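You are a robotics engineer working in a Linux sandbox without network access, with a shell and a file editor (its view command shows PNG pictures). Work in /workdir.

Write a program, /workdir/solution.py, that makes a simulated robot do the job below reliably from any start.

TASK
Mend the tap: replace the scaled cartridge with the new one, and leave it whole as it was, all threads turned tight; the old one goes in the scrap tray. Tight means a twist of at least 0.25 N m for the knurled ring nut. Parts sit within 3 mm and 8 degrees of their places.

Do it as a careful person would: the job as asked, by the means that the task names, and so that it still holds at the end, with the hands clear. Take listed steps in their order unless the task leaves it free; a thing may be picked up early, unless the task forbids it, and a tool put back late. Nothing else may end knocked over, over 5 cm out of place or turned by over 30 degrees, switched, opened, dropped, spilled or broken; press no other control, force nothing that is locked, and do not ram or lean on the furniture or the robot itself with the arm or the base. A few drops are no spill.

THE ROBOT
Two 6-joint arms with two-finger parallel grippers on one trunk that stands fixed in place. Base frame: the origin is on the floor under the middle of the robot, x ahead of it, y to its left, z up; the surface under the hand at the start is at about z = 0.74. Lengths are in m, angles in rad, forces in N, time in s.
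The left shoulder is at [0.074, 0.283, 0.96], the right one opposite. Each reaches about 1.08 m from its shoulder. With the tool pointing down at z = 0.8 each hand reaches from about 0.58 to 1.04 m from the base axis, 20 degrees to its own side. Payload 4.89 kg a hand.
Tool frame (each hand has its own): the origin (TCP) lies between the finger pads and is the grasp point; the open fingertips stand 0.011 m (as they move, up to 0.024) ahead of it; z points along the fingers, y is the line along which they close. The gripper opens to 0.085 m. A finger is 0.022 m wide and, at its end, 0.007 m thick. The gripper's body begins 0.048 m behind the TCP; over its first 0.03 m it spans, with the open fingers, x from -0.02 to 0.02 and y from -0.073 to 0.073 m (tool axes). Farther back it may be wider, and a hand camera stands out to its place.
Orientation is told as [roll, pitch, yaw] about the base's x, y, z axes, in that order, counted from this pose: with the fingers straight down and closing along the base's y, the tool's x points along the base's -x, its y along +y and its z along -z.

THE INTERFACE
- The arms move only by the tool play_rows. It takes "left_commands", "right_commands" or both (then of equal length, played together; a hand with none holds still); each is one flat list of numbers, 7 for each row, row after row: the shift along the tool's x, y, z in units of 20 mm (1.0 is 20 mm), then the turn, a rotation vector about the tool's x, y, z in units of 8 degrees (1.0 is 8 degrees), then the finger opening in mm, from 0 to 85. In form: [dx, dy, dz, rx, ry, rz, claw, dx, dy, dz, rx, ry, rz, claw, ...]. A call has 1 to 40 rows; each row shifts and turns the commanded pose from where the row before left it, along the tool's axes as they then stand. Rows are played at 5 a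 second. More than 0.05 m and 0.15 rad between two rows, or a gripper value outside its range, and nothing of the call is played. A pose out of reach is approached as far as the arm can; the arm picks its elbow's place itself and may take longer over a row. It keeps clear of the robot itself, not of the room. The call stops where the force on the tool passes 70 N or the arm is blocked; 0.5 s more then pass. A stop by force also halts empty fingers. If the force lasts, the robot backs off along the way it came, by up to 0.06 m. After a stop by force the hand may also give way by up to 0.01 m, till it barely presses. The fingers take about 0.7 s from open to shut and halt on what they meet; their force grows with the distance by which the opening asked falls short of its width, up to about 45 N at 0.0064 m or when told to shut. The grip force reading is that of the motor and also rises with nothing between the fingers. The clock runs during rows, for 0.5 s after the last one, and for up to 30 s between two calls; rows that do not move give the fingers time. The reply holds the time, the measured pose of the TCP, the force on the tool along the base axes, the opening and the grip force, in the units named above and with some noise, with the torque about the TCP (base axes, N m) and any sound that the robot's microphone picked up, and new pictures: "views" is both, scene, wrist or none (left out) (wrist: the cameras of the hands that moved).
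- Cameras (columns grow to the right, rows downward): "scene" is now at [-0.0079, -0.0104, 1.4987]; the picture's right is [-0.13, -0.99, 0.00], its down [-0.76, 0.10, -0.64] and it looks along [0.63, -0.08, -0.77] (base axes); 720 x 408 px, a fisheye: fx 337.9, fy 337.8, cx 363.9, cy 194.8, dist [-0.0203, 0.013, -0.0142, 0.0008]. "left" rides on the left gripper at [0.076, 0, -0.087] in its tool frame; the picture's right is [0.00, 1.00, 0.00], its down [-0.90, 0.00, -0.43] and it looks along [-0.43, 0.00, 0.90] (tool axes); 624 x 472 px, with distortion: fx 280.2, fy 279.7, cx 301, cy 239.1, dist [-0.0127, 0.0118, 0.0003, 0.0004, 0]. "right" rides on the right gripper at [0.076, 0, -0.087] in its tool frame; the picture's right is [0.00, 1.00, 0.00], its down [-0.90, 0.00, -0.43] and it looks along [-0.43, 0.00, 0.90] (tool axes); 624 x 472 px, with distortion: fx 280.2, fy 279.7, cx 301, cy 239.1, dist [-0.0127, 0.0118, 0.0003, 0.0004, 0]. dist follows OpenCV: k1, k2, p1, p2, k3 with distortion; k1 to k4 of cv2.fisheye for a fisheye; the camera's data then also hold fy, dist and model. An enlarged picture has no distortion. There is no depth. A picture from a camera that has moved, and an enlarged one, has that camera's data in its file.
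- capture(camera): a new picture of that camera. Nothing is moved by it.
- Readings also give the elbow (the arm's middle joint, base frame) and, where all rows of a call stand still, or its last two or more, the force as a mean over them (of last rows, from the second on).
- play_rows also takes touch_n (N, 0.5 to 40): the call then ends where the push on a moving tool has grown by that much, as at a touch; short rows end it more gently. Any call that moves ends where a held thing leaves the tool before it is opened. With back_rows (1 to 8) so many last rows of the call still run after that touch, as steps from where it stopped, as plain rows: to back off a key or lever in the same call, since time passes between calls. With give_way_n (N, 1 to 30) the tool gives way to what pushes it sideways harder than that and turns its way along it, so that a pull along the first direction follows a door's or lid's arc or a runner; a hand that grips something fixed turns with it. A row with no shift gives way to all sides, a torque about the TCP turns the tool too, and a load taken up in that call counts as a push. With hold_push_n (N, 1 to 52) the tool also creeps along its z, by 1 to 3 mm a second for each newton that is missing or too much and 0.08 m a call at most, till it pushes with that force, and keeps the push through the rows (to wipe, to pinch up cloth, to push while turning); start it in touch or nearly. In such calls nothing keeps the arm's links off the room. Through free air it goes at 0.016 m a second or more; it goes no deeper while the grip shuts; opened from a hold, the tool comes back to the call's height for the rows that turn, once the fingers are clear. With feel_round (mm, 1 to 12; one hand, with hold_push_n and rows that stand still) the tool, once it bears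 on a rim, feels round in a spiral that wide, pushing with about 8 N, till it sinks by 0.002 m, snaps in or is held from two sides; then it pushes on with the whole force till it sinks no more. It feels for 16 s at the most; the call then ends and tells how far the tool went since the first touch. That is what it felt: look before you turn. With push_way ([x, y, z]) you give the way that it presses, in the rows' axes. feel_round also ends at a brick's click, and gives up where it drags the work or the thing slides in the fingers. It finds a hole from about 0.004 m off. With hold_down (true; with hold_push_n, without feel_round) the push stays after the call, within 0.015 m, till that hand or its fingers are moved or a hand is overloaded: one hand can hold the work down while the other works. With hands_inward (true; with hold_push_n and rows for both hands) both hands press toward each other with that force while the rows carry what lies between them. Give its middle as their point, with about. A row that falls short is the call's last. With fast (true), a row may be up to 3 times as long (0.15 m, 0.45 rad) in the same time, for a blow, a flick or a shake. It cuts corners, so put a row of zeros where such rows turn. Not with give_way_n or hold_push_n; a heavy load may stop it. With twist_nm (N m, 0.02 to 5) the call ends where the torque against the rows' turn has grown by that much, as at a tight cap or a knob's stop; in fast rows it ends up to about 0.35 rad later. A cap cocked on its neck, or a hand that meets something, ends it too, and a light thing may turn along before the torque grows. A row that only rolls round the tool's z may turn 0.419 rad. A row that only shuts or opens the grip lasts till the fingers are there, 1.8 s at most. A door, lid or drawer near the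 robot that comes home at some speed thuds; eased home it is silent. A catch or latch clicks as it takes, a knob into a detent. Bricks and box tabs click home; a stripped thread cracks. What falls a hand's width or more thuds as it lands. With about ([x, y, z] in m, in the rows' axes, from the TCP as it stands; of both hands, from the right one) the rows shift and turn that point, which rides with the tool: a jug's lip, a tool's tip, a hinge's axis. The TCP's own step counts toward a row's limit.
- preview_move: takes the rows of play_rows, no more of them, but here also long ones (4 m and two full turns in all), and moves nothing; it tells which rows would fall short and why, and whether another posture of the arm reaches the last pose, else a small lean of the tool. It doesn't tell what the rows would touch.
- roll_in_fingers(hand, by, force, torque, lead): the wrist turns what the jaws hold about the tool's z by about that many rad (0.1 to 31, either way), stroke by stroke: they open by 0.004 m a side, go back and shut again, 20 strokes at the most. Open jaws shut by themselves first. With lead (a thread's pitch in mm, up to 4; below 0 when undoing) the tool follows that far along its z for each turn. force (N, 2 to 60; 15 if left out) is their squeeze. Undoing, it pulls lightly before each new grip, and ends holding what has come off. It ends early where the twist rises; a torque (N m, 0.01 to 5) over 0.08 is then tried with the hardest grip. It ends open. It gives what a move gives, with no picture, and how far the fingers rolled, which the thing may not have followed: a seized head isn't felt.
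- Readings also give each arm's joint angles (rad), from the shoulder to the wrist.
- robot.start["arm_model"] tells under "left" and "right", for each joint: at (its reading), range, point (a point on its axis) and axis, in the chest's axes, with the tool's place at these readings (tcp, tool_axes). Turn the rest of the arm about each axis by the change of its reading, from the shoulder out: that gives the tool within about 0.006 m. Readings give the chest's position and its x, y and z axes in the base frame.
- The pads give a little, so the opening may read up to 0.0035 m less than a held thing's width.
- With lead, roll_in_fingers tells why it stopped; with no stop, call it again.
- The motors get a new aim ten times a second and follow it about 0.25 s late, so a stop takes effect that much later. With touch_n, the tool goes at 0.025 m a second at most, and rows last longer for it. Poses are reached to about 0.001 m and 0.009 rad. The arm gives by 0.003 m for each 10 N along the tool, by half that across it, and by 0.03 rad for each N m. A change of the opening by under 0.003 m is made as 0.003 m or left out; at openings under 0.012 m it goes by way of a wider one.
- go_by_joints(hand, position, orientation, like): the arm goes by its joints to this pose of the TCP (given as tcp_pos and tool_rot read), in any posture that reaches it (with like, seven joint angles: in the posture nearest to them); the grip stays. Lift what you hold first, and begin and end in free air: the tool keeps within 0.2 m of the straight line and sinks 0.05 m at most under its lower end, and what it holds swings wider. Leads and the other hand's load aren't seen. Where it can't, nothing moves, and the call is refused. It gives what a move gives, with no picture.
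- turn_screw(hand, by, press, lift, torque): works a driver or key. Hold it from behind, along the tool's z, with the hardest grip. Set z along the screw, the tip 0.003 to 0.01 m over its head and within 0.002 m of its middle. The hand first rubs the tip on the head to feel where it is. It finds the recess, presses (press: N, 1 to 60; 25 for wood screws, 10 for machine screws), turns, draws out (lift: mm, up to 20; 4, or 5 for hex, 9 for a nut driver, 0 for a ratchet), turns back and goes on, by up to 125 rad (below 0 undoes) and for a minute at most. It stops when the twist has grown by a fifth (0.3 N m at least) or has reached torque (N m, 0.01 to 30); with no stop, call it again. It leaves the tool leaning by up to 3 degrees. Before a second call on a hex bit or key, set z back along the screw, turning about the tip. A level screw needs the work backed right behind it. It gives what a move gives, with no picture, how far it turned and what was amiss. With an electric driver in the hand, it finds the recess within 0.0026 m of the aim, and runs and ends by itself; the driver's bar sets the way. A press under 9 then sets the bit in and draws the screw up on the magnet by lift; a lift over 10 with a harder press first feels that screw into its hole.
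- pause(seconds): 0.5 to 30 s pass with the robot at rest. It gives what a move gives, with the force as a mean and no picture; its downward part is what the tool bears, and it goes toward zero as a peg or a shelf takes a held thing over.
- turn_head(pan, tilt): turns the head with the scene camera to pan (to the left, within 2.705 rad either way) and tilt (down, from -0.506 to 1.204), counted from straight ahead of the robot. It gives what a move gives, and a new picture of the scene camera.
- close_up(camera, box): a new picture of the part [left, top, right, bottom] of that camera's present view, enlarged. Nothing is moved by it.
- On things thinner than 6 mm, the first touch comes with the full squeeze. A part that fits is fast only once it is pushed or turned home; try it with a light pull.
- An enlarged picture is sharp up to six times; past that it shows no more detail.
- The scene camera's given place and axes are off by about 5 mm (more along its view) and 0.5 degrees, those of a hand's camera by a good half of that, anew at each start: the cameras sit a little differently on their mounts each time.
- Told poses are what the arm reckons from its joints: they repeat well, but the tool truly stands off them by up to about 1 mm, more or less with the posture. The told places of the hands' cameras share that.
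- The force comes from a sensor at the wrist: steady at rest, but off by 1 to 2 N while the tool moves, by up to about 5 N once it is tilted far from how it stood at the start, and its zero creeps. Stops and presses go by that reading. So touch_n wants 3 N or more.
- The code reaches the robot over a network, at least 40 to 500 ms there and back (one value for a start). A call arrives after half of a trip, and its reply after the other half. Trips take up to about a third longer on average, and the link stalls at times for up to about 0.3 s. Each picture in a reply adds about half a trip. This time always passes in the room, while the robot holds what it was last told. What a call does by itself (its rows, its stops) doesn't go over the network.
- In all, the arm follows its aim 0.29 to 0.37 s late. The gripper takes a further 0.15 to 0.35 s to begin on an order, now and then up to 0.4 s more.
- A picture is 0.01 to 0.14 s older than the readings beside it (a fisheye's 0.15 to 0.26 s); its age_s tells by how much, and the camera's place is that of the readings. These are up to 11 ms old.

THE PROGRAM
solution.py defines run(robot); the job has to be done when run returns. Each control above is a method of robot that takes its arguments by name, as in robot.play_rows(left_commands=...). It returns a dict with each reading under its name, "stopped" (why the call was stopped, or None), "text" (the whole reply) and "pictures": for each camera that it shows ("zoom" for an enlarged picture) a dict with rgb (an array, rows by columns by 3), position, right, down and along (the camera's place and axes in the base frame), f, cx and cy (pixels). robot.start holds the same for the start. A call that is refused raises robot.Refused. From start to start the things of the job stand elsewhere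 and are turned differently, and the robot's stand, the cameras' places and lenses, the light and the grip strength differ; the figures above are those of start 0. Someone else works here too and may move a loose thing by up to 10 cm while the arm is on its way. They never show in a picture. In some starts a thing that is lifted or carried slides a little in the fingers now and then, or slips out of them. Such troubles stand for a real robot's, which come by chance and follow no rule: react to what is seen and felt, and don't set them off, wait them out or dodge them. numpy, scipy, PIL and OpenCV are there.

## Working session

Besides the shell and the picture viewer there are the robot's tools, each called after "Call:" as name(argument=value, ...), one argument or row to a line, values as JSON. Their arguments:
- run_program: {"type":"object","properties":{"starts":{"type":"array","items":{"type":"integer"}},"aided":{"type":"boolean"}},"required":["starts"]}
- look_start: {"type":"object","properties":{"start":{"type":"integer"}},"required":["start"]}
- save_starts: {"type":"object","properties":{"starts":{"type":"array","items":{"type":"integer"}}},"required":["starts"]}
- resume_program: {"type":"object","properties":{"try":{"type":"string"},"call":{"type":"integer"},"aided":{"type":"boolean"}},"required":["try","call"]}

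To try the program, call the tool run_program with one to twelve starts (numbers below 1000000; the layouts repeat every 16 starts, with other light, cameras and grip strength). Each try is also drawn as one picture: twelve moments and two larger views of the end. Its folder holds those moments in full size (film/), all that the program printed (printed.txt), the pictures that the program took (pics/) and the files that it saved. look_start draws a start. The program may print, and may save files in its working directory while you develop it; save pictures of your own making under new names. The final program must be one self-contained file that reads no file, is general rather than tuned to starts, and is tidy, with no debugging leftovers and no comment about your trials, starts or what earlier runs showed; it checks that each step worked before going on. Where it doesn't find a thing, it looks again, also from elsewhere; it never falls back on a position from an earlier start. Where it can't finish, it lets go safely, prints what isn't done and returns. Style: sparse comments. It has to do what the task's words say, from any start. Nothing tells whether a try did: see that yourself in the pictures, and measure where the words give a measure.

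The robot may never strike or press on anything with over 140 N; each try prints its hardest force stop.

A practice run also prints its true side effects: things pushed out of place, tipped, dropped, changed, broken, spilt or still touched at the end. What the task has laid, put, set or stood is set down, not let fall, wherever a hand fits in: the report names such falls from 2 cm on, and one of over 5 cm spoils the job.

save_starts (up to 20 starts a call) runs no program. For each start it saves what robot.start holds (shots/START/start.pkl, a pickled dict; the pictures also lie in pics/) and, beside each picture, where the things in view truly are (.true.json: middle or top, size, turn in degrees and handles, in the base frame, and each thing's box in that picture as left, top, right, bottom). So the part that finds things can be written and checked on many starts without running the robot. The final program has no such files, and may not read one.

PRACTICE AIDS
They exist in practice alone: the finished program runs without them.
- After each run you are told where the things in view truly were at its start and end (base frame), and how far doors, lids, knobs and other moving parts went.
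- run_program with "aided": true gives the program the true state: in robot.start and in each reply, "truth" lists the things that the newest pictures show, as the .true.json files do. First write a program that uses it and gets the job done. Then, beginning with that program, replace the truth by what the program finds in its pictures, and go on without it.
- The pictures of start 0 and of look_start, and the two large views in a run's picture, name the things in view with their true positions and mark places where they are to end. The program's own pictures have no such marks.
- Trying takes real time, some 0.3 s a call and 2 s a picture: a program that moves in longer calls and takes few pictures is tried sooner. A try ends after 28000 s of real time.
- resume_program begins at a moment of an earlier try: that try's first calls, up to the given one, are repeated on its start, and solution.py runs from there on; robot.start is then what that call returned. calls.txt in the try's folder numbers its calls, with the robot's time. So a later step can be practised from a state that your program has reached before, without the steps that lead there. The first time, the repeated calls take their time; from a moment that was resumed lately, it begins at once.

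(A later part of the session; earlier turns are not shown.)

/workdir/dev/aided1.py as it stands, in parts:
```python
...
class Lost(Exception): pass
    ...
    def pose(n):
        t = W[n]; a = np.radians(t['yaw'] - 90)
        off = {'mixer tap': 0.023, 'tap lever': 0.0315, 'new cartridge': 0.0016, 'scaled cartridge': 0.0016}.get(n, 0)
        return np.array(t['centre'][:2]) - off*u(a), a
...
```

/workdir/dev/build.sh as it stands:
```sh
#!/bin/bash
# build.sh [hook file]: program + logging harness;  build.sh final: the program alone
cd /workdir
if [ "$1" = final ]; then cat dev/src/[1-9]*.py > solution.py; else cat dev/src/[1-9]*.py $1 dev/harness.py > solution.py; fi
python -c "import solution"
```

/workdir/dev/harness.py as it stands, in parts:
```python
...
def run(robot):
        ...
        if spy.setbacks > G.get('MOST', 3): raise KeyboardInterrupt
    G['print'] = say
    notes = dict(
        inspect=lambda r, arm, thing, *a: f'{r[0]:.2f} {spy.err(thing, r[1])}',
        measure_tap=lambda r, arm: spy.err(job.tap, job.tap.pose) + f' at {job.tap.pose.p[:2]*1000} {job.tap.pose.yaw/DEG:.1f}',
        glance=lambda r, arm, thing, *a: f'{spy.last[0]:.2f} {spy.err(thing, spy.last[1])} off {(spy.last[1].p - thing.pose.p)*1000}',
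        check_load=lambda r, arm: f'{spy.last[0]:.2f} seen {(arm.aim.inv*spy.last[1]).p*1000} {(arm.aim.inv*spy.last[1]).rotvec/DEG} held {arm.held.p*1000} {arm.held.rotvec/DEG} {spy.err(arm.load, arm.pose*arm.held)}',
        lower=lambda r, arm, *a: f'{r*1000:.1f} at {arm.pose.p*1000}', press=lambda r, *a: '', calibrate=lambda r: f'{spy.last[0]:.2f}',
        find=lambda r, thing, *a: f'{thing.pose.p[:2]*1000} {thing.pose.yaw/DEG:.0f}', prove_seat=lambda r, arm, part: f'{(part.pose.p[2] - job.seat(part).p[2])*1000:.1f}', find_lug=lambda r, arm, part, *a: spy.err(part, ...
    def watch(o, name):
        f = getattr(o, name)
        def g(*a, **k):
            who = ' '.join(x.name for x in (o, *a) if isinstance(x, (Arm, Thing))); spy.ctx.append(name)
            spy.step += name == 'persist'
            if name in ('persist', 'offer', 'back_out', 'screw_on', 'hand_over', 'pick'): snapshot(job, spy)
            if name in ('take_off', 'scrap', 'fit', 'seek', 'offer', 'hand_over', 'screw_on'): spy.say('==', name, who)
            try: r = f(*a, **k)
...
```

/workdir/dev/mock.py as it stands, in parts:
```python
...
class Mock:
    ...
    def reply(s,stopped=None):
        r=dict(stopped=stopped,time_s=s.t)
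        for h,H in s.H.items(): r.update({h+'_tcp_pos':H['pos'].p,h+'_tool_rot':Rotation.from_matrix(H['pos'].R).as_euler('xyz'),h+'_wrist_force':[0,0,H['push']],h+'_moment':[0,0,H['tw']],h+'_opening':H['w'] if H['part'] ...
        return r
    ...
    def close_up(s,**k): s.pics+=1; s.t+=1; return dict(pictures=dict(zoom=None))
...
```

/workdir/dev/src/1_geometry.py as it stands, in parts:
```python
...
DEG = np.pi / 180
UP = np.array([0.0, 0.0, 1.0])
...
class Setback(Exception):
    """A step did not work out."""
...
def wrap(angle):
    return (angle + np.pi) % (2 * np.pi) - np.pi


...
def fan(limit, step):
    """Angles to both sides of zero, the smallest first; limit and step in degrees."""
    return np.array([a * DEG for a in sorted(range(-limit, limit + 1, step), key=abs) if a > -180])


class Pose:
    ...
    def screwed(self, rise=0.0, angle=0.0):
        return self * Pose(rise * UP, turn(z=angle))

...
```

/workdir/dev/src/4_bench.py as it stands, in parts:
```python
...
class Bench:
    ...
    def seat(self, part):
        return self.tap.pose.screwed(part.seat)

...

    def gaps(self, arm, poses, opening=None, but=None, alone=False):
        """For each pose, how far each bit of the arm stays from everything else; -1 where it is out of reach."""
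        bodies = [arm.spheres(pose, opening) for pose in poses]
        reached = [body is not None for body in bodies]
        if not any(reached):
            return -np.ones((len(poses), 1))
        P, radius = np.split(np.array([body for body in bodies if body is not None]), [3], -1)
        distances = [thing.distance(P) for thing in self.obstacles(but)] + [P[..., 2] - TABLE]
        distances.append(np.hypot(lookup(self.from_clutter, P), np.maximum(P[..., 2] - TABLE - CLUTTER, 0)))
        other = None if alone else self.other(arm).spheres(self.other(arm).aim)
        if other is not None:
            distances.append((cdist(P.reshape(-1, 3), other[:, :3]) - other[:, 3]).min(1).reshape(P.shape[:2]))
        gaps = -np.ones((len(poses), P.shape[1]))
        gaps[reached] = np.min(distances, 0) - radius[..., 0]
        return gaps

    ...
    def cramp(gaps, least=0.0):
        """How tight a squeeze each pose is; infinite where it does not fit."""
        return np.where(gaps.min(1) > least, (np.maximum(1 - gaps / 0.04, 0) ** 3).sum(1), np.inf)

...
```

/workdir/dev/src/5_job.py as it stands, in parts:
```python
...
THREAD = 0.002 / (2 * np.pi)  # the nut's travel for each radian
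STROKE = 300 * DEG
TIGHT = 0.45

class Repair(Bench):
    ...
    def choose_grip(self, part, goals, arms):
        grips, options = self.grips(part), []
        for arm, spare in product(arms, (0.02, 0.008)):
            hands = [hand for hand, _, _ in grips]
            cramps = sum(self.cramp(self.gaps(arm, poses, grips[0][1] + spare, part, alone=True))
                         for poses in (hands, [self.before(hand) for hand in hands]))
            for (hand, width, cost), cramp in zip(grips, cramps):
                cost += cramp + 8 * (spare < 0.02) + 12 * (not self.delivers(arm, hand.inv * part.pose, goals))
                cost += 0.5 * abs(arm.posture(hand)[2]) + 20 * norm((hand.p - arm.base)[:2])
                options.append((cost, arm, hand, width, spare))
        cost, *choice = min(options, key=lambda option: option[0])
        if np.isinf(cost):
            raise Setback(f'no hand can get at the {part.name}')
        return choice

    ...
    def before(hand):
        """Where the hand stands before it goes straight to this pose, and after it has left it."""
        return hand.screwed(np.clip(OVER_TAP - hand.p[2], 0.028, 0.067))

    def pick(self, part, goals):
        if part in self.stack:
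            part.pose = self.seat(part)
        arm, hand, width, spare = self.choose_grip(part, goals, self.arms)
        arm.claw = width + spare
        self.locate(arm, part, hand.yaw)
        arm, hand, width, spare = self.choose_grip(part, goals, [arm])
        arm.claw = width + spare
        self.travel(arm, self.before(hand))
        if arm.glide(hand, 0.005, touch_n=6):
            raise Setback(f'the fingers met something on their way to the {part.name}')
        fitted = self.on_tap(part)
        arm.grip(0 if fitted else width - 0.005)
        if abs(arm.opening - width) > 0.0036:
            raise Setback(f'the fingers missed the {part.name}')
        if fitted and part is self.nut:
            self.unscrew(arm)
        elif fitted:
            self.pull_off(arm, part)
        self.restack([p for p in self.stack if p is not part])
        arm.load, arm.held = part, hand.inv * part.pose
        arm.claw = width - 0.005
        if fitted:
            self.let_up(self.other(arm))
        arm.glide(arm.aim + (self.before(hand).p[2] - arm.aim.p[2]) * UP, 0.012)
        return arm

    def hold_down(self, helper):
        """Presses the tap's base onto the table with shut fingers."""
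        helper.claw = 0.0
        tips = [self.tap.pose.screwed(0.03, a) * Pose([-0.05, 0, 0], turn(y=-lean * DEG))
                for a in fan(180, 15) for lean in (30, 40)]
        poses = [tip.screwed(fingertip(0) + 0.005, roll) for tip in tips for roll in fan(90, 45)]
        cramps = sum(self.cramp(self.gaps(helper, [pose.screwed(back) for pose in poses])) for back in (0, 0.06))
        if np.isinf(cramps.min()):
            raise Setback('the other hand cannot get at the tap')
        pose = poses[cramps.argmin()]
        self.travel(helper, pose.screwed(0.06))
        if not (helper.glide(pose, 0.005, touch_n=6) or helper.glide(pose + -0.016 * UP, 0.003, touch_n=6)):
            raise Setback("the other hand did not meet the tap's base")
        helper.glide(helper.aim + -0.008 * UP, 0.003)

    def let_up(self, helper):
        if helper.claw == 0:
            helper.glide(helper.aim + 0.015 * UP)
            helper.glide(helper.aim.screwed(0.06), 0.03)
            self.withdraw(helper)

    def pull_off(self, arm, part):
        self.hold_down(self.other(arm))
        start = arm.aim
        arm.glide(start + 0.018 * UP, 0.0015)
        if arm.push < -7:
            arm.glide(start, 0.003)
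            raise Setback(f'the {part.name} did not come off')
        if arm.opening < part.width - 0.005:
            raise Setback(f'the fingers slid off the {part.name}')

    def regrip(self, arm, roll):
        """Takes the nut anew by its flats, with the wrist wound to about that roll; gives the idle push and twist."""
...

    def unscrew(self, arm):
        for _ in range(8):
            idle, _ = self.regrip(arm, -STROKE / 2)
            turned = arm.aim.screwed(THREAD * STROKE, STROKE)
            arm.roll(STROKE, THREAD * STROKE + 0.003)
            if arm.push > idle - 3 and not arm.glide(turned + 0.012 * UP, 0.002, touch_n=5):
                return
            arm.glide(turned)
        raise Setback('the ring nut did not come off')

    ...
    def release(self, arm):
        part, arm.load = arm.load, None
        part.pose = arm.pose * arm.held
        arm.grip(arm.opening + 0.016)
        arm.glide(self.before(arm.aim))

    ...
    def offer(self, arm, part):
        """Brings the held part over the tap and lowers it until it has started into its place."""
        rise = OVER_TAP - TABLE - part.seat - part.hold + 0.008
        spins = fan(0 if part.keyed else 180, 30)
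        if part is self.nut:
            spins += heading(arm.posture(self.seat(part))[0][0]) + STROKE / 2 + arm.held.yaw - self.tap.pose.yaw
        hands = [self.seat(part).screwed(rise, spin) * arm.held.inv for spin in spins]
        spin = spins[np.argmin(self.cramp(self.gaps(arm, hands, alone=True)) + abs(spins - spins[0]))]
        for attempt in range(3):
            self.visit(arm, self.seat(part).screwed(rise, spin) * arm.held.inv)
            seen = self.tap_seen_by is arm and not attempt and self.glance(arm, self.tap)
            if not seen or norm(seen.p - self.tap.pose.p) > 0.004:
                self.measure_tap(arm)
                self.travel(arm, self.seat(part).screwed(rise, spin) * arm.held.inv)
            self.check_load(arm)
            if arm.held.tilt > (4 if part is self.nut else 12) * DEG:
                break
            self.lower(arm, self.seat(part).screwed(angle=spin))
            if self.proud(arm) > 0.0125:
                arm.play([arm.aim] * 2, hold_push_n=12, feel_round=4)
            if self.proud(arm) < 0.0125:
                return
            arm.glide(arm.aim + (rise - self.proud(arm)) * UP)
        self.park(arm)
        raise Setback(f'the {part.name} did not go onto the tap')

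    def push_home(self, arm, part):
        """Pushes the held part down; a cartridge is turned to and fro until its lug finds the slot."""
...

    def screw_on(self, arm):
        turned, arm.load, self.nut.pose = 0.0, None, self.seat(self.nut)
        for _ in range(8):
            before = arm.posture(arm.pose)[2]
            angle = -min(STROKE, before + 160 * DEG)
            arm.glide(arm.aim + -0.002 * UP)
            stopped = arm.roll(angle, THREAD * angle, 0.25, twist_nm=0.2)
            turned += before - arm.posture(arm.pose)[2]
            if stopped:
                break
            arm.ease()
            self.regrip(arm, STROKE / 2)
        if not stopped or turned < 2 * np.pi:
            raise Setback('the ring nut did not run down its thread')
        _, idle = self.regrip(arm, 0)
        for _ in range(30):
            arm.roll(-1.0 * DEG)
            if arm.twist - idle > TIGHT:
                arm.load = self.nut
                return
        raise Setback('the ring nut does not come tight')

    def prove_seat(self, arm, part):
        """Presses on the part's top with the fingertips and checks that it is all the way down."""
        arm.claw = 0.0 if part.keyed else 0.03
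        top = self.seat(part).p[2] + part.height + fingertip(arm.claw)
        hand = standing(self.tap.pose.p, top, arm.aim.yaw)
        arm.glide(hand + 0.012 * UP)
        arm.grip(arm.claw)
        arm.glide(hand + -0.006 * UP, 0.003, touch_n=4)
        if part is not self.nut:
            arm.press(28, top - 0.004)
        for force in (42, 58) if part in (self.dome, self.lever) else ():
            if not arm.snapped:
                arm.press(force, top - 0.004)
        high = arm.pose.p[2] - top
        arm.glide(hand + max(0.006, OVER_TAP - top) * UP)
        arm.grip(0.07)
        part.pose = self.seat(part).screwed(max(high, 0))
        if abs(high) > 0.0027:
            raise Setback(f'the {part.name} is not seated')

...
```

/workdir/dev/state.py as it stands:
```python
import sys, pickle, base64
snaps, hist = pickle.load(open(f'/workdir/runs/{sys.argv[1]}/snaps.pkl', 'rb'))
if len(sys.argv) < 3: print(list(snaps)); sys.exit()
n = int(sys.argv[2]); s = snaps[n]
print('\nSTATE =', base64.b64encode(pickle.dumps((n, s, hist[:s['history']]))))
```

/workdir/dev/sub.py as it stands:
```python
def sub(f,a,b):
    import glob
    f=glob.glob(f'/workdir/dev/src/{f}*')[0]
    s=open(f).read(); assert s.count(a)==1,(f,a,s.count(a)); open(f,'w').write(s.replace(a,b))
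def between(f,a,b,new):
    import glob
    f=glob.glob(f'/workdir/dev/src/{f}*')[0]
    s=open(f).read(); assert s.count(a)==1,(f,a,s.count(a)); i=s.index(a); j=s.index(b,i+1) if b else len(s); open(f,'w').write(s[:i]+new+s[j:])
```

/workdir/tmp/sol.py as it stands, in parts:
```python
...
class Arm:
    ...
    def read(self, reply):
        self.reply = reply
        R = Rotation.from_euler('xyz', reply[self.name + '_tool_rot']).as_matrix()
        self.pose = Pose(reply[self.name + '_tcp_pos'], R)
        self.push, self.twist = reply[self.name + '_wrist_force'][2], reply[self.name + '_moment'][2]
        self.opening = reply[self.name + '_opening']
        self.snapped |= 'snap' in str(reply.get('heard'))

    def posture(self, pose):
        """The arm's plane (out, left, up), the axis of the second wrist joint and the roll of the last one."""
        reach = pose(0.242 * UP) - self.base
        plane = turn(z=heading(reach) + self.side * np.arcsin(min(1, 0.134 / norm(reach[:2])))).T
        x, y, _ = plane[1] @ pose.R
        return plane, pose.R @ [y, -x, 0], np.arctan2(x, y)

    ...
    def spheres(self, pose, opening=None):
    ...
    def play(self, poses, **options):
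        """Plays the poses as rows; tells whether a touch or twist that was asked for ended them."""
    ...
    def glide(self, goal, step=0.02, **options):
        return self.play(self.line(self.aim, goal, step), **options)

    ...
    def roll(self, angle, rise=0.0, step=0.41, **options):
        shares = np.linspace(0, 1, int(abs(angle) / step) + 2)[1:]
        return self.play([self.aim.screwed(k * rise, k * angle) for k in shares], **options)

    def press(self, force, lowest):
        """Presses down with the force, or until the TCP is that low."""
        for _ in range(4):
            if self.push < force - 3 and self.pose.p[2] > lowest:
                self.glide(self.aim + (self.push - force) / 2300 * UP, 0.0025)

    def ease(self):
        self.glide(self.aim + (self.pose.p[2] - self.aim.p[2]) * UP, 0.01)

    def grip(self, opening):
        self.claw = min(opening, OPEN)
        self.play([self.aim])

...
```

```bash
cd /workdir && python dev/state.py 021_start6 && python dev/state.py 021_start6 218 > tmp/hook.py && cat >> tmp/hook.py <<'EOF'
def HOOK(job, spy):
    def probe(arm, sign, n, tag):
        _, idle = job.regrip(arm, 0); y0 = arm.pose.yaw; out = [round(arm.twist - idle, 2)]
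        for _ in range(n):
            arm.roll(sign*0.6*DEG); out.append((round(wrap(arm.pose.yaw - y0)/DEG, 1), round(arm.twist - idle, 2)))
            if arm.twist - idle > TIGHT and sign < 0: break
        print(tag, round(arm.opening*1000, 1), *[tuple(map(float, o)) if isinstance(o, tuple) else o for o in out])
    def work():
        arm = job.arms[1]; job.screw_on(arm); arm.load = None
        probe(arm, 1, 16, 'loosen'); probe(arm, -1, 40, 'tighten'); probe(arm, 1, 12, 'loosen')
        arm.grip(.07); arm.glide(job.before(arm.aim))
    return work
EOF
dev/build.sh tmp/hook.py; grep screw_on runs/021_start6/rows.txt | tail -7 | cut -c1-200;  grep screw_on runs/021_start12/rows.txt | tail -7 | cut -c1-200
```

```text
[10, 40, 71, 113, 148, 154, 165, 196, 202, 213, 218, 261, 266, 276, 307, 313, 322]
238 449.0 fit/screw_on right n=21 claw=0 [0.6776,-0.0233,0.8834] [0.0,-0.002,-0.583] [1.1,1.0,2.9] [-0.39,0.46,-0.6] 0.0485 52.3 stopped in row 16 (right hand)
239 450.8 fit/screw_on right n=1 claw=62 [0.6777,-0.0231,0.8833] [0.0,0.0,-0.562] [0.0,-0.8,-0.1] [0.13,0.01,0.04] 0.0628 0.1 None
240 452.3 fit/screw_on right n=3 claw=62 [0.6776,-0.0231,0.8834] [0.002,-0.002,0.51] [0.0,-0.4,0.1] [0.1,0.01,0.0] 0.0628 0.1 None
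241 454.5 fit/screw_on right n=1 claw=0 [0.6776,-0.023,0.8835] [0.002,-0.002,0.501] [-0.7,-0.3,0.6] [0.25,0.1,-0.05] 0.0488 50.2 None
242 455.4 fit/screw_on right n=1 claw=0 [0.6776,-0.023,0.8834] [0.002,-0.002,0.492] [0.0,-0.4,0.6] [0.17,0.13,0.07] 0.0488 49.0 None
243 456.4 fit/screw_on right n=1 claw=0 [0.6776,-0.023,0.8833] [0.002,-0.001,0.481] [1.0,-1.3,0.0] [0.73,0.53,0.24] 0.0485 48.8 None
244 457.4 fit/screw_on right n=1 claw=0 [0.6776,-0.023,0.8832] [0.002,-0.003,0.469] [0.8,-1.9,0.3] [0.68,0.41,0.53] 0.0485 49.1 None
230 509.0 fit/screw_on left n=21 claw=0 [0.7382,0.0728,0.8762] [0.0,0.0,-0.883] [1.0,-0.3,0.8] [0.03,-0.09,-0.62] 0.0483 44.8 stopped in row 15 (left hand):
231 510.8 fit/screw_on left n=1 claw=62 [0.7382,0.0728,0.8762] [-0.002,0.0,-0.852] [-0.1,-0.4,0.6] [0.09,-0.02,0.0] 0.0627 0.1 None
232 512.3 fit/screw_on left n=2 claw=62 [0.7382,0.0728,0.8762] [0.0,0.0,-0.326] [0.0,-0.2,0.5] [0.06,-0.01,0.0] 0.0627 0.0 None
233 514.9 fit/screw_on left n=1 claw=0 [0.7382,0.0728,0.8763] [0.0,0.0,-0.329] [-0.3,1.0,1.9] [0.05,0.3,0.3] 0.0483 44.5 None
234 516.3 fit/screw_on left n=1 claw=0 [0.7382,0.0729,0.8763] [0.0,-0.002,-0.333] [0.5,-2.6,0.6] [0.89,-0.25,0.19] 0.0483 43.9 None
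235 517.7 fit/screw_on left n=1 claw=0 [0.7381,0.0729,0.8762] [0.0,-0.004,-0.349] [-0.9,0.9,0.5] [-0.87,0.07,0.43] 0.0483 44.3 None
236 519.0 fit/screw_on left n=1 claw=0 [0.7382,0.0728,0.8762] [0.0,-0.003,-0.365] [-1.4,1.4,1.1] [0.0,-0.18,0.71] 0.0483 44.0 None
```

Call:
resume_program(
  try="021_start6",
  call=218,
  aided=true,
)

```text
start 6: the program ran to its end; ended at 507 s after 71 calls; force stops 0; side effects: none; picture: runs/022_start6/film.png
truly, at the start (base frame, m): mixer tap middle [0.698, -0.011, 0.802], turned 118.0 degrees; new cartridge middle [0.661, 0.223, 0.776], turned 72.0 degrees; chrome dome middle [0.678, -0.022, 0.871], turned 118.0 degrees; tap lever middle [0.706, -0.007, 0.906], turned 118.0 degrees; tap scrap top [0.615, -0.251, 0.744], turned 127.0 degrees; scrap tray middle [0.615, -0.251, 0.754], turned 127.0 degrees; white spares dish middle [0.66, 0.224, 0.746], turned 72.0 degrees; leaflet middle [0.357, 0.107, 0.873], turned 99.0 degrees; small teal t-shirt middle [0.397, -0.221, 0.777], its own corners (two of the hem, then the upper outer ends) [[0.327, -0.222, 0.742], [0.382, -0.223, 0.741], [0.424, -0.315, 0.741], [0.337, -0.14, 0.745]], the middle of its top edge [0.488, -0.228, 0.741], 20% lying open
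truly, at the end (base frame, m): mixer tap middle [0.697, -0.009, 0.802], turned 127.0 degrees; new cartridge middle [0.681, -0.021, 0.872], turned 126.0 degrees; knurled ring nut middle [0.679, -0.022, 0.867], turned -123.0 degrees; chrome dome middle [0.596, 0.115, 0.759], turned 118.0 degrees; tap lever middle [0.778, -0.15, 0.756], turned 118.0 degrees; scaled cartridge middle [0.615, -0.251, 0.776], turned 135.0 degrees; tap scrap top [0.615, -0.251, 0.744], turned 127.0 degrees; scrap tray middle [0.615, -0.251, 0.754], turned 127.0 degrees; white spares dish middle [0.66, 0.224, 0.746], turned 72.0 degrees; leaflet middle [0.357, 0.107, 0.873], turned 99.0 degrees; small teal t-shirt middle [0.397, -0.221, 0.777], its own corners (two of the hem, then the upper outer ends) [[0.327, -0.222, 0.742], [0.382, -0.223, 0.741], [0.424, -0.315, 0.741], [0.337, -0.14, 0.745]], the middle of its top edge [0.488, -0.228, 0.741], 20% lying open
loosen 48.5 0.36 (0.1, 0.13) (0.5, -0.04) (1.0, 0.19) (1.8, -0.07) (2.3, -0.1) (3.0, -0.37) (3.5, -0.21) (4.2, -0.34) (4.7, -0.14) (5.2, -0.2) (6.0, -0.36) (6.6, 0.2) (7.2, -0.41) (7.8, 0.04) (8.2, -0.48) (9.0, -0.22)
tighten 48.5 -0.42 (-0.2, -0.16) (-0.6, -0.2) (-1.0, 0.11) (-1.8, 0.46)
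loosen 48.5 -0.06 (0.3, -0.45) (0.8, -0.31) (1.6, -0.31) (2.1, -0.16) (2.9, -0.07) (3.5, -0.28) (4.0, -0.01) (4.4, -0.05) (5.2, -0.34) (5.6, -0.43) (6.6, -0.31) (7.2, 0.05)
```

```bash
cd /workdir && grep measure_tap runs/021_start6/log.txt | awk '{printf "%s:%s ", $1,$NF}'; echo; python dev/state.py 021_start6 218 > tmp/hook.py && cat >> tmp/hook.py <<'EOF'
def HOOK(job, spy):
    arm = job.arms[1]
    def state():
        spy.close_up(camera='right', box=[0, 0, 624, 470]); t, n = spy.W['mixer tap'], spy.W['knurled ring nut']
        return f"tap {t['yaw']:.0f} rel {(n['yaw'] - t['yaw']) % 360:.0f}"
    def probe(sign, n, tag):
        _, idle = raw(arm, 0); y0 = arm.pose.yaw; print(tag, state())
        for _ in range(n):
            arm.play([arm.aim.screwed(angle=sign*2.5*DEG)]*6); a = arm.twist; arm.play([arm.aim]*5)
            print(f'{wrap(arm.pose.yaw - y0)/DEG:.0f} {a - idle:.2f} {arm.twist - idle:.2f} {arm.opening*1000:.1f}', state(), '|', *([{k: v for k, v in arm.reply.items() if 'mean' in k}] if _ == 0 else []))
    raw = job.regrip
    def regrip(arm, roll):
        if roll == 0: raise Setback('x')
        print(state()); return raw(arm, roll)
    job.regrip = regrip
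    def work():
        print(state())
        try: job.screw_on(arm)
        except Setback: print(state())
        probe(-1, 12, 'tighten'); probe(1, 16, 'loosen')
        arm.grip(.07); arm.glide(job.before(arm.aim))
    return work
EOF
dev/build.sh tmp/hook.py
```

```text
[14:28.4 [44:28.3 [76:28.2 [118:29.6 [154:29.6 [191:29.6 [202:29.6 [256:36.6 [266:36.6 [302:36.5 [313:36.6 [348:36.7 
```

Call:
resume_program(
  try="021_start6",
  call=218,
  aided=true,
)

```text
start 6: the program ran to its end; ended at 579 s after 119 calls; force stops 0; side effects: none; picture: runs/023_start6/film.png
truly, at the start (base frame, m): mixer tap middle [0.698, -0.011, 0.802], turned 118.0 degrees; new cartridge middle [0.661, 0.223, 0.776], turned 72.0 degrees; chrome dome middle [0.678, -0.022, 0.871], turned 118.0 degrees; tap lever middle [0.706, -0.007, 0.906], turned 118.0 degrees; tap scrap top [0.615, -0.251, 0.744], turned 127.0 degrees; scrap tray middle [0.615, -0.251, 0.754], turned 127.0 degrees; white spares dish middle [0.66, 0.224, 0.746], turned 72.0 degrees; leaflet middle [0.357, 0.107, 0.873], turned 99.0 degrees; small teal t-shirt middle [0.397, -0.221, 0.777], its own corners (two of the hem, then the upper outer ends) [[0.327, -0.222, 0.742], [0.382, -0.223, 0.741], [0.424, -0.315, 0.741], [0.337, -0.14, 0.745]], the middle of its top edge [0.488, -0.228, 0.741], 20% lying open
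truly, at the end (base frame, m): mixer tap middle [0.699, -0.015, 0.802], turned 111.0 degrees; new cartridge middle [0.679, -0.022, 0.872], turned 109.0 degrees; knurled ring nut middle [0.677, -0.023, 0.868], turned -117.0 degrees; chrome dome middle [0.596, 0.115, 0.759], turned 118.0 degrees; tap lever middle [0.778, -0.15, 0.756], turned 118.0 degrees; scaled cartridge middle [0.615, -0.251, 0.776], turned 135.0 degrees; tap scrap top [0.615, -0.251, 0.744], turned 127.0 degrees; scrap tray middle [0.615, -0.251, 0.754], turned 127.0 degrees; white spares dish middle [0.66, 0.224, 0.746], turned 72.0 degrees; leaflet middle [0.357, 0.107, 0.873], turned 99.0 degrees; small teal t-shirt middle [0.397, -0.221, 0.777], its own corners (two of the hem, then the upper outer ends) [[0.327, -0.222, 0.742], [0.382, -0.223, 0.741], [0.424, -0.315, 0.741], [0.337, -0.14, 0.745]], the middle of its top edge [0.488, -0.228, 0.741], 20% lying open
tap 120 rel 143
tap 119 rel 204
tap 119 rel 263
tap 119 rel 323
tap 121 rel 110
tighten tap 121 rel 110
-2 0.18 0.47 48.5 tap 121 rel 110 | {'left_mean force': [-1.23, -0.54, -0.46], 'right_mean force': [0.97, -0.83, 0.41]}
-4 0.32 0.35 48.5 tap 120 rel 109 |
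-7 -0.03 0.47 48.5 tap 117 rel 110 |
-9 -0.06 0.39 48.5 tap 115 rel 109 |
-12 0.32 0.09 48.5 tap 113 rel 109 |
-15 -0.03 0.37 48.5 tap 111 rel 108 |
-17 0.53 0.14 48.5 tap 109 rel 108 |
-20 0.45 -0.10 48.5 tap 106 rel 108 |
-22 0.34 -0.01 48.5 tap 104 rel 108 |
-25 -0.02 0.49 48.5 tap 101 rel 108 |
-27 0.41 -0.06 48.5 tap 99 rel 108 |
-29 0.28 0.43 48.5 tap 97 rel 108 |
loosen tap 97 rel 108
2 -0.43 0.06 48.5 tap 97 rel 108 | {'left_mean force': [-1.12, -0.52, -0.54], 'right_mean force': [0.59, 0.18, 0.23]}
4 0.24 -0.18 48.5 tap 99 rel 109 |
7 -0.26 -0.42 48.5 tap 101 rel 109 |
9 -0.36 -0.06 48.5 tap 103 rel 109 |
12 -0.35 -0.13 48.5 tap 105 rel 110 |
14 -0.21 -0.21 48.5 tap 106 rel 111 |
17 -0.02 -0.43 48.5 tap 108 rel 112 |
19 -0.31 -0.32 48.5 tap 109 rel 113 |
22 -0.17 -0.17 48.5 tap 110 rel 115 |
24 -0.02 -0.14 48.5 tap 111 rel 117 |
27 -0.09 -0.06 48.5 tap 111 rel 119 |
30 0.00 0.05 48.5 tap 111 rel 122 |
32 -0.06 -0.05 48.5 tap 111 rel 125 |
34 0.02 0.05 48.5 tap 111 rel 127 |
37 0.05 -0.05 48.5 tap 111 rel 130 |
39 0.04 -0.02 48.5 tap 111 rel 132 |
```

```bash
cd /workdir && PYTHONPATH=dev python - <<'EOF'
from sub import *
sub(4, '''but=None, alone=False):
        """For each pose, how far each bit of the arm stays from everything else; -1 where it is out of reach."""''', '''but=None, rolls=(0,)):
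        """For each pose, how far each bit of the arm stays from everything else; -1 where it is out of reach.

        The other arm counts once for each of the rolls of its hand."""''')
sub(4, '''        other = None if alone else self.other(arm).spheres(self.other(arm).aim)
        if other is not None:
            distances.append((cdist(P.reshape(-1, 3), other[:, :3]) - other[:, 3]).min(1).reshape(P.shape[:2]))
''', '''        for roll in rolls:
            other = self.other(arm).spheres(self.other(arm).aim.screwed(angle=roll))
            if other is not None:
                distances.append((cdist(P.reshape(-1, 3), other[:, :3]) - other[:, 3]).min(1).reshape(P.shape[:2]))
''')
s=open('dev/src/5_job.py').read().replace('alone=True','rolls=()'); open('dev/src/5_job.py','w').write(s)
sub(5, "for lean in (30, 40)]", "for lean in (35, 45)]")
sub(5, "        cramps = sum(self.cramp(self.gaps(helper, [pose.screwed(back) for pose in poses])) for back in (0, 0.06))", "        cramps = sum(self.cramp(self.gaps(helper, [pose.screwed(back) for pose in poses], rolls=fan(180, 30)))\n                     for back in (0, 0.06))")
sub(5, '''        if fitted and part is self.nut:
            self.unscrew(arm)
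        elif fitted:
            self.pull_off(arm, part)
''', '''        if fitted:
            self.hold_down(self.other(arm))
            (self.unscrew if part is self.nut else self.pull_off)(arm, part)
''')
sub(5, "        self.hold_down(self.other(arm))\n        start = arm.aim\n", "        start = arm.aim\n")
sub(5, "def unscrew(self, arm):", "def unscrew(self, arm, part):")
sub(5, "raise Setback('the ring nut did not come off')", "raise Setback(f'the {part.name} did not come off')")
sub(5, "        if fitted:\n            self.let_up(self.other(arm))\n", "        self.let_up(self.other(arm))\n")
between(5, "    def screw_on(", "    def prove_seat(", '''    def screw_on(self, arm, part):
        self.hold_down(self.other(arm))
        turned, arm.load, part.pose = 0.0, None, self.seat(part)
        for _ in range(7):
            before = arm.posture(arm.pose)[2]
            angle = -min(STROKE, before + 160 * DEG)
            arm.glide(arm.aim + -0.002 * UP)
            stopped = arm.roll(angle, THREAD * angle, 0.25 if turned - angle < 5.3 * np.pi else 0.1, twist_nm=0.2)
            turned += before - arm.posture(arm.pose)[2]
            if stopped:
                break
            arm.ease()
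            self.regrip(arm, STROKE / 2)
        if not stopped or turned < 2 * np.pi:
            raise Setback('the ring nut did not run down its thread')
        self.tighten(arm)
        arm.load = part

    def tighten(self, arm):
        """Turns the nut on in small steps until the twist, taken over several readings, is well above what is asked."""
        _, idle = self.regrip(arm, 0)
        twists = [0.0] * 6
        while np.mean(twists[-6:]) < TIGHT:
            if len(twists) > 50:
                raise Setback('the ring nut does not come tight')
            arm.roll(-1.5 * DEG)
            twists.append(arm.twist - idle)

''')
sub(5, '''        if part is self.nut:
            self.screw_on(arm)
        else:
            self.push_home(arm, part)
        self.release(arm)
''', '''        (self.screw_on if part is self.nut else self.push_home)(arm, part)
        self.release(arm)
        self.let_up(self.other(arm))
''')
sub(5, "TIGHT = 0.45", "TIGHT = 0.4")
EOF
python dev/state.py 021_start6 218 > tmp/hook.py && cat >> tmp/hook.py <<'EOF'
def HOOK(job, spy):
    arm = job.arms[1]
    def state():
        spy.close_up(camera='right', box=[0, 0, 624, 470]); t, n = spy.W['mixer tap'], spy.W['knurled ring nut']
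        return f"tap {t['yaw']:.0f} rel {(n['yaw'] - t['yaw']) % 360:.0f}"
    def probe(sign, n, tag):
        _, idle = raw(arm, 0); y0 = arm.pose.yaw; print(tag, state())
        for _ in range(n):
            arm.roll(sign*3*DEG); a = arm.twist; arm.play([arm.aim]*2)
            print(f'{wrap(arm.pose.yaw - y0)/DEG:.0f} {a - idle:.2f} {arm.twist - idle:.2f} {arm.opening*1000:.1f}', state())
    raw = job.regrip
    def regrip(arm, roll):
        print(state()); return raw(arm, roll)
    job.regrip = regrip
    def work():
        job.screw_on(arm, job.nut); arm.load = None
        probe(1, 14, 'loosen')
        arm.grip(.07); arm.glide(job.before(arm.aim)); job.let_up(job.arms[0])
    return work
EOF
dev/build.sh tmp/hook.py
```

```text
(no output)
```

Call:
resume_program(
  try="021_start6",
  call=218,
  aided=true,
)

```text
start 6: the program ran to its end; ended at 527 s after 90 calls; force stops 0; side effects: none; picture: runs/024_start6/film.png
truly, at the start (base frame, m): mixer tap middle [0.698, -0.011, 0.802], turned 118.0 degrees; new cartridge middle [0.661, 0.223, 0.776], turned 72.0 degrees; chrome dome middle [0.678, -0.022, 0.871], turned 118.0 degrees; tap lever middle [0.706, -0.007, 0.906], turned 118.0 degrees; tap scrap top [0.615, -0.251, 0.744], turned 127.0 degrees; scrap tray middle [0.615, -0.251, 0.754], turned 127.0 degrees; white spares dish middle [0.66, 0.224, 0.746], turned 72.0 degrees; leaflet middle [0.357, 0.107, 0.873], turned 99.0 degrees; small teal t-shirt middle [0.397, -0.221, 0.777], its own corners (two of the hem, then the upper outer ends) [[0.327, -0.222, 0.742], [0.382, -0.223, 0.741], [0.424, -0.315, 0.741], [0.337, -0.14, 0.745]], the middle of its top edge [0.488, -0.228, 0.741], 20% lying open
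truly, at the end (base frame, m): mixer tap middle [0.698, -0.012, 0.802], turned 119.0 degrees; new cartridge middle [0.68, -0.023, 0.872], turned 118.0 degrees; knurled ring nut middle [0.678, -0.023, 0.868], turned -132.0 degrees; chrome dome middle [0.596, 0.115, 0.759], turned 118.0 degrees; tap lever middle [0.778, -0.15, 0.756], turned 118.0 degrees; scaled cartridge middle [0.615, -0.251, 0.776], turned 135.0 degrees; tap scrap top [0.615, -0.251, 0.744], turned 127.0 degrees; scrap tray middle [0.615, -0.251, 0.754], turned 127.0 degrees; white spares dish middle [0.66, 0.224, 0.746], turned 72.0 degrees; leaflet middle [0.357, 0.107, 0.873], turned 99.0 degrees; small teal t-shirt middle [0.397, -0.221, 0.777], its own corners (two of the hem, then the upper outer ends) [[0.327, -0.222, 0.742], [0.382, -0.223, 0.741], [0.424, -0.315, 0.741], [0.337, -0.14, 0.745]], the middle of its top edge [0.488, -0.228, 0.741], 20% lying open
tap 119 rel 204
tap 119 rel 263
tap 119 rel 323
tap 119 rel 74
loosen tap 119 rel 69
3 -0.48 -0.17 48.5 tap 119 rel 70
6 -0.19 -0.34 48.5 tap 119 rel 73
9 -0.04 0.10 48.5 tap 119 rel 76
12 0.06 0.00 48.5 tap 119 rel 79
15 -0.03 -0.04 48.5 tap 119 rel 82
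18 0.01 0.01 48.5 tap 119 rel 85
21 -0.04 -0.01 48.5 tap 119 rel 88
23 -0.02 -0.02 48.5 tap 119 rel 91
27 0.03 -0.05 48.5 tap 119 rel 94
30 0.01 0.04 48.5 tap 119 rel 97
33 0.04 0.06 48.5 tap 119 rel 100
36 -0.02 0.01 48.5 tap 119 rel 103
39 -0.03 0.03 48.5 tap 119 rel 106
42 -0.03 -0.01 48.5 tap 119 rel 109
```

```bash
cd /workdir && grep "tighten\|hold_down\|stopped" runs/024_start6/rows.txt | awk '{print $1,$3,$8,$9,$10,$11,$13,$16}'
```

```text
219 screw_on/hold_down [0.007,-0.611,-1.579] [-2.0,-0.7,-1.1] [0.0,-0.27,0.18] 0.0 None 
220 screw_on/hold_down [0.009,-0.611,-1.578] [-1.9,-1.0,-0.8] [0.08,-0.27,0.17] 0.0 None 
221 screw_on/hold_down [0.007,-0.611,-1.578] [-2.2,-0.3,-0.6] [-0.02,-0.29,0.17] 0.0 stopped 12
222 screw_on/hold_down [0.009,-0.618,-1.577] [-6.9,-0.2,16.9] [-0.09,-0.07,0.17] 0.0 None 
246 screw_on [0.0,-0.002,-1.349] [0.9,0.0,3.3] [-0.19,0.93,-0.37] 0.0485 stopped 6
248 screw_on/tighten [0.002,-0.002,-1.333] [0.1,-0.2,0.1] [0.06,0.0,0.0] 0.0628 None 
249 screw_on/tighten [0.002,-0.001,0.237] [0.1,-0.7,0.0] [0.11,0.0,0.03] 0.0628 None 
250 screw_on/tighten [-0.002,0.0,0.237] [-1.5,0.4,-0.1] [0.84,0.02,0.16] 0.0485 None 
251 screw_on/tighten [-0.002,0.002,0.223] [0.3,1.3,0.0] [-0.47,-0.29,0.44] 0.0485 None 
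252 screw_on/tighten [-0.002,0.002,0.201] [0.3,1.3,0.1] [-0.43,-0.3,0.56] 0.0485 None 
253 screw_on/tighten [-0.002,0.004,0.175] [-0.1,-2.8,0.6] [0.66,0.32,0.35] 0.0485 None 
254 screw_on/tighten [-0.002,0.005,0.153] [1.1,0.8,-0.3] [-0.73,-0.03,0.58] 0.0485 None 
255 screw_on/tighten [-0.002,0.002,0.129] [-1.7,-2.4,0.5] [1.04,-0.02,0.68] 0.0485 None 
```

```bash
cd /workdir && sed -i "s/probe(1, 14, 'loosen')/probe(-1, 9, 'tighten'); probe(1, 12, 'loosen')/" tmp/hook.py && dev/build.sh tmp/hook.py
```

```text
(no output)
```

Call:
resume_program(
  try="021_start6",
  call=218,
  aided=true,
)

```text
start 6: the program ran to its end; ended at 561 s after 123 calls; force stops 0; side effects: none; picture: runs/025_start6/film.png
truly, at the start (base frame, m): mixer tap middle [0.698, -0.011, 0.802], turned 118.0 degrees; new cartridge middle [0.661, 0.223, 0.776], turned 72.0 degrees; chrome dome middle [0.678, -0.022, 0.871], turned 118.0 degrees; tap lever middle [0.706, -0.007, 0.906], turned 118.0 degrees; tap scrap top [0.615, -0.251, 0.744], turned 127.0 degrees; scrap tray middle [0.615, -0.251, 0.754], turned 127.0 degrees; white spares dish middle [0.66, 0.224, 0.746], turned 72.0 degrees; leaflet middle [0.357, 0.107, 0.873], turned 99.0 degrees; small teal t-shirt middle [0.397, -0.221, 0.777], its own corners (two of the hem, then the upper outer ends) [[0.327, -0.222, 0.742], [0.382, -0.223, 0.741], [0.424, -0.315, 0.741], [0.337, -0.14, 0.745]], the middle of its top edge [0.488, -0.228, 0.741], 20% lying open
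truly, at the end (base frame, m): mixer tap middle [0.699, -0.018, 0.802], turned 104.0 degrees; new cartridge middle [0.679, -0.023, 0.872], turned 102.0 degrees; knurled ring nut middle [0.677, -0.023, 0.868], turned 129.0 degrees; chrome dome middle [0.596, 0.115, 0.759], turned 118.0 degrees; tap lever middle [0.778, -0.15, 0.756], turned 118.0 degrees; scaled cartridge middle [0.615, -0.251, 0.776], turned 135.0 degrees; tap scrap top [0.615, -0.251, 0.744], turned 127.0 degrees; scrap tray middle [0.615, -0.251, 0.754], turned 127.0 degrees; white spares dish middle [0.66, 0.224, 0.746], turned 72.0 degrees; leaflet middle [0.357, 0.107, 0.873], turned 99.0 degrees; small teal t-shirt middle [0.397, -0.221, 0.777], its own corners (two of the hem, then the upper outer ends) [[0.327, -0.222, 0.742], [0.382, -0.223, 0.741], [0.424, -0.315, 0.741], [0.337, -0.14, 0.745]], the middle of its top edge [0.488, -0.228, 0.741], 20% lying open
tap 119 rel 204
tap 119 rel 264
tap 119 rel 323
tap 119 rel 23
tap 119 rel 8
tighten tap 119 rel 3
-3 0.97 0.80 48.5 tap 119 rel 1
-5 0.98 0.26 48.8 tap 117 rel 0
-8 1.08 0.41 48.8 tap 115 rel 0
-11 1.12 0.72 48.8 tap 113 rel 0
-14 0.84 0.92 48.8 tap 111 rel 359
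-17 0.97 0.42 49.3 tap 109 rel 359
-21 0.83 0.38 49.3 tap 106 rel 359
-24 0.63 0.52 49.3 tap 104 rel 358
-27 0.89 0.36 49.3 tap 101 rel 359
loosen tap 101 rel 359
3 -0.09 0.07 48.8 tap 101 rel 359
5 -0.44 -0.36 48.5 tap 101 rel 359
7 -1.16 -0.84 48.5 tap 101 rel 359
11 -1.02 -0.60 48.5 tap 102 rel 2
14 -0.81 -0.17 48.5 tap 103 rel 3
17 -0.48 -0.35 48.5 tap 104 rel 6
21 -0.25 -0.18 48.5 tap 104 rel 10
24 -0.06 -0.02 48.5 tap 104 rel 13
27 -0.04 -0.04 48.5 tap 104 rel 16
30 -0.05 -0.04 48.5 tap 104 rel 19
33 -0.04 -0.04 48.5 tap 104 rel 22
36 -0.05 -0.03 48.5 tap 104 rel 25
```

```bash
cd /workdir && grep "tighten\|stopped" runs/025_start6/rows.txt | awk '{print $1,$3,$8,$10,$11,$13,$16}'; grep '!' runs/025_start6/log.txt
```

```text
222 screw_on/hold_down [0.005,-0.616,-1.576] [0.0,-0.22,0.15] 0.0 stopped 3
254 screw_on [0.003,-0.003,2.747] [-0.22,0.3,-0.4] 0.0485 stopped 5
256 screw_on/tighten [0.004,-0.005,2.763] [0.05,0.01,-0.01] 0.0628 None 
257 screw_on/tighten [0.002,0.001,0.143] [0.07,0.06,0.0] 0.0628 None 
258 screw_on/tighten [0.0,0.001,0.143] [0.69,0.12,0.08] 0.0485 None 
259 screw_on/tighten [0.0,0.004,0.127] [0.7,0.09,0.43] 0.0485 None 
260 screw_on/tighten [0.0,0.003,0.108] [0.58,0.03,0.53] 0.0485 None 
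261 screw_on/tighten [0.0,0.004,0.085] [0.61,0.07,0.6] 0.0485 None 
262 screw_on/tighten [0.0,0.005,0.059] [-0.4,-0.01,0.66] 0.0485 None 
263 screw_on/tighten [0.0,0.005,0.037] [0.33,0.08,0.81] 0.0485 None 
```

```bash
cd /workdir && PYTHONPATH=dev python - <<'EOF'
from sub import *
between(5, "    def screw_on(", "    def prove_seat(", '''    def screw_on(self, arm, part):
        self.hold_down(self.other(arm))
        turned, arm.load, part.pose = 0.0, None, self.seat(part)
        for _ in range(9):
            before = arm.posture(arm.pose)[2]
            angle = -min(STROKE, before + 160 * DEG)
            arm.press(6, part.pose.p[2] - arm.held.p[2] - 0.004)
            stopped = arm.roll(angle, THREAD * angle, 0.25 if turned - angle < 5.5 * np.pi else 0.1, twist_nm=0.2)
            turned += before - arm.posture(arm.pose)[2]
            arm.ease()
            if stopped and self.tighten(arm):
                break
            self.regrip(arm, STROKE / 2)
        else:
            raise Setback('the ring nut does not come tight')
        if turned < 5 * np.pi:
            raise Setback('the ring nut jammed on its thread')
        arm.load = part

    def tighten(self, arm):
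        """Turns the nut on in small steps; tells whether the twist, taken over several readings, got high enough."""
        _, idle = self.regrip(arm, 0)
        twists = [0.0] * 4
        while np.mean(twists[-4:]) < TIGHT and len(twists) < 24:
            arm.roll(-1.5 * DEG)
            twists.append(arm.twist - idle)
        return np.mean(twists[-4:]) >= TIGHT

''')
sub(5, "TIGHT = 0.4", "TIGHT = 0.45  # N m, with a margin over the 0.25 that are asked")
EOF
sed -i "s/prove_seat=lambda r, arm, part: f'{(part.pose.p\[2\] - job.seat(part).p\[2\])\*1000:.1f}'/tighten=lambda r, arm: f'{r} {arm.twist}', &/" dev/harness.py; dev/build.sh; (python dev/mock.py 0 1 2 3 4 5 6 7 > tmp/a.txt & python dev/mock.py 8 9 10 11 12 13 14 15 > tmp/b.txt; wait); cat tmp/a.txt tmp/b.txt | cut -c1-330
```

```text
0 OK  t=666 calls=243 pics=72 cpu=6  | (h-79,35) L:leve ->[0.72 0.21]26 (h-79,35) L:dome ->[0.89 0.2 ]26 (h-79,35) L:ring ->[ 0.73 -0.09]26 (h-79,35) L:old  ->[ 0.67 -0.23]26 L:new  R:ring (h101,35) L:dome L:leve
1 OK  t=634 calls=241 pics=70 cpu=7  | (h-101,35) L:leve ->[0.71 0.14]4 (h-71,35) L:dome ->[0.69 0.01]4 (h-71,35) L:ring ->[0.7  0.24]4 (h109,35) R:old  ->[ 0.78 -0.27]4 L:new  L:ring (h-71,35) L:dome L:leve
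2 OK  t=647 calls=243 pics=72 cpu=7  | (h100,35) R:leve ->[ 0.82 -0.21]-5 (h70,35) R:dome ->[ 0.84 -0.31]-5 (h70,35) R:ring ->[0.68 0.08]-5 (h70,35) R:old  ->[ 0.68 -0.25]-5 L:new  L:ring (h-95,35) R:dome R:leve
3 OK  t=661 calls=243 pics=72 cpu=7  | (h-96,35) L:leve ->[0.77 0.27]-21 (h-96,35) L:dome ->[ 0.64 -0.02]-21 (h-96,35) L:ring ->[0.81 0.37]-21 (h-96,35) L:old  ->[ 0.69 -0.18]-21 L:new  L:ring (h-81,35) R:dome L:leve
4 OK  t=645 calls=241 pics=70 cpu=7  | (h-85,35) L:leve ->[0.7  0.16]-10 (h-85,35) L:dome ->[0.74 0.28]-10 (h-85,35) L:ring ->[0.84 0.34]-10 (h95,35) R:old  ->[ 0.79 -0.23]-10 L:new  L:ring (h-100,35) L:dome L:leve
5 OK  t=643 calls=239 pics=68 cpu=6  | (h168,35) L:leve ->[0.73 0.04]-57 (h168,35) L:dome ->[0.72 0.21]-57 (h168,35) L:ring ->[0.81 0.24]-57 (h168,35) L:old  ->[ 0.7  -0.17]-57 L:new  L:ring (h-117,35) L:dome L:leve
6 OK  t=672 calls=247 pics=76 cpu=6  | (h133,35) R:leve ->[ 0.75 -0.16]28 (h133,35) R:dome ->[0.58 0.11]28 (h103,35) R:ring ->[ 0.84 -0.22]28 (h103,35) R:old  ->[ 0.61 -0.25]28 L:new  R:ring (h103,35) L:dome R:leve
7 OK  t=644 calls=239 pics=68 cpu=5  | (h-85,35) L:leve ->[0.85 0.37]-10 (h-85,35) L:dome ->[0.73 0.15]-10 (h-85,35) L:ring ->[0.88 0.14]-10 (h-85,35) L:old  ->[ 0.73 -0.18]-70 L:new  L:ring (h-70,35) L:dome L:leve
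8 OK  t=641 calls=239 pics=68 cpu=6  | (h-89,35) L:leve ->[0.88 0.27]-29 (h-104,35) L:dome ->[0.91 0.37]-29 (h-104,35) L:ring ->[0.68 0.28]-29 (h-104,35) L:old  ->[ 0.71 -0.09]-59 L:new  L:ring (h-89,35) L:dome L:leve
9 OK  t=647 calls=241 pics=70 cpu=7  | (h-84,35) L:leve ->[0.74 0.15]-9 (h-84,35) L:dome ->[0.64 0.17]-9 (h-84,35) L:ring ->[0.83 0.23]-9 (h66,35) R:old  ->[ 0.69 -0.3 ]-9 L:new  L:ring (h-99,35) L:dome L:leve
10 OK  t=674 calls=247 pics=76 cpu=7  | (h97,35) R:leve ->[ 0.78 -0.15]22 (h127,35) R:dome ->[0.61 0.13]22 (h97,35) R:ring ->[ 0.77 -0.25]22 (h97,35) R:old  ->[ 0.63 -0.2 ]52 L:new  R:ring (h97,35) L:dome R:leve
11 OK  t=663 calls=245 pics=74 cpu=7  | (h91,35) R:leve ->[0.71 0.04]-14 (h121,35) R:dome ->[ 0.61 -0.08]-14 (h121,35) R:ring ->[ 0.84 -0.3 ]-14 (h121,35) R:old  ->[ 0.7  -0.35]-14 L:new  R:ring (h121,35) R:dome L:leve
12 OK  t=625 calls=239 pics=68 cpu=7  | (h-95,35) L:leve ->[0.88 0.19]10 (h-95,35) L:dome ->[0.69 0.2 ]10 (h-95,35) L:ring ->[0.78 0.43]10 (h-95,35) L:old  ->[ 0.77 -0.11]10 L:new  L:ring (h-65,35) L:dome L:leve
13 OK  t=650 calls=243 pics=72 cpu=6  | (h88,35) R:leve ->[ 0.89 -0.21]13 (h103,35) R:dome ->[ 0.8  -0.23]13 (h103,35) R:ring ->[ 0.65 -0.41]13 (h88,35) R:old  ->[ 0.79 -0.36]13 L:new  R:ring (h88,35) R:dome R:leve
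14 OK  t=633 calls=239 pics=68 cpu=5  | (h-107,35) L:leve ->[0.73 0.19]-77 (h-122,35) L:dome ->[0.84 0.2 ]-47 (h-122,35) L:ring ->[0.68 0.09]-47 (h-92,35) L:old  ->[ 0.72 -0.2 ]-47 L:new  L:ring (h-122,35) L:dome L:leve
15 OK  t=665 calls=252 pics=72 cpu=7  | (h-91,35) L:leve ->[0.68 0.02]-46 (h-91,35) L:dome ->[0.83 0.38]14 (h-91,35) L:ring ->[0.69 0.15]14 (h-91,35) L:old  ->[ 0.75 -0.09]-16 R:old  ->[ 0.93 -0.17]14 L:new  L:ring (h-91,35) L:dome L:leve
```

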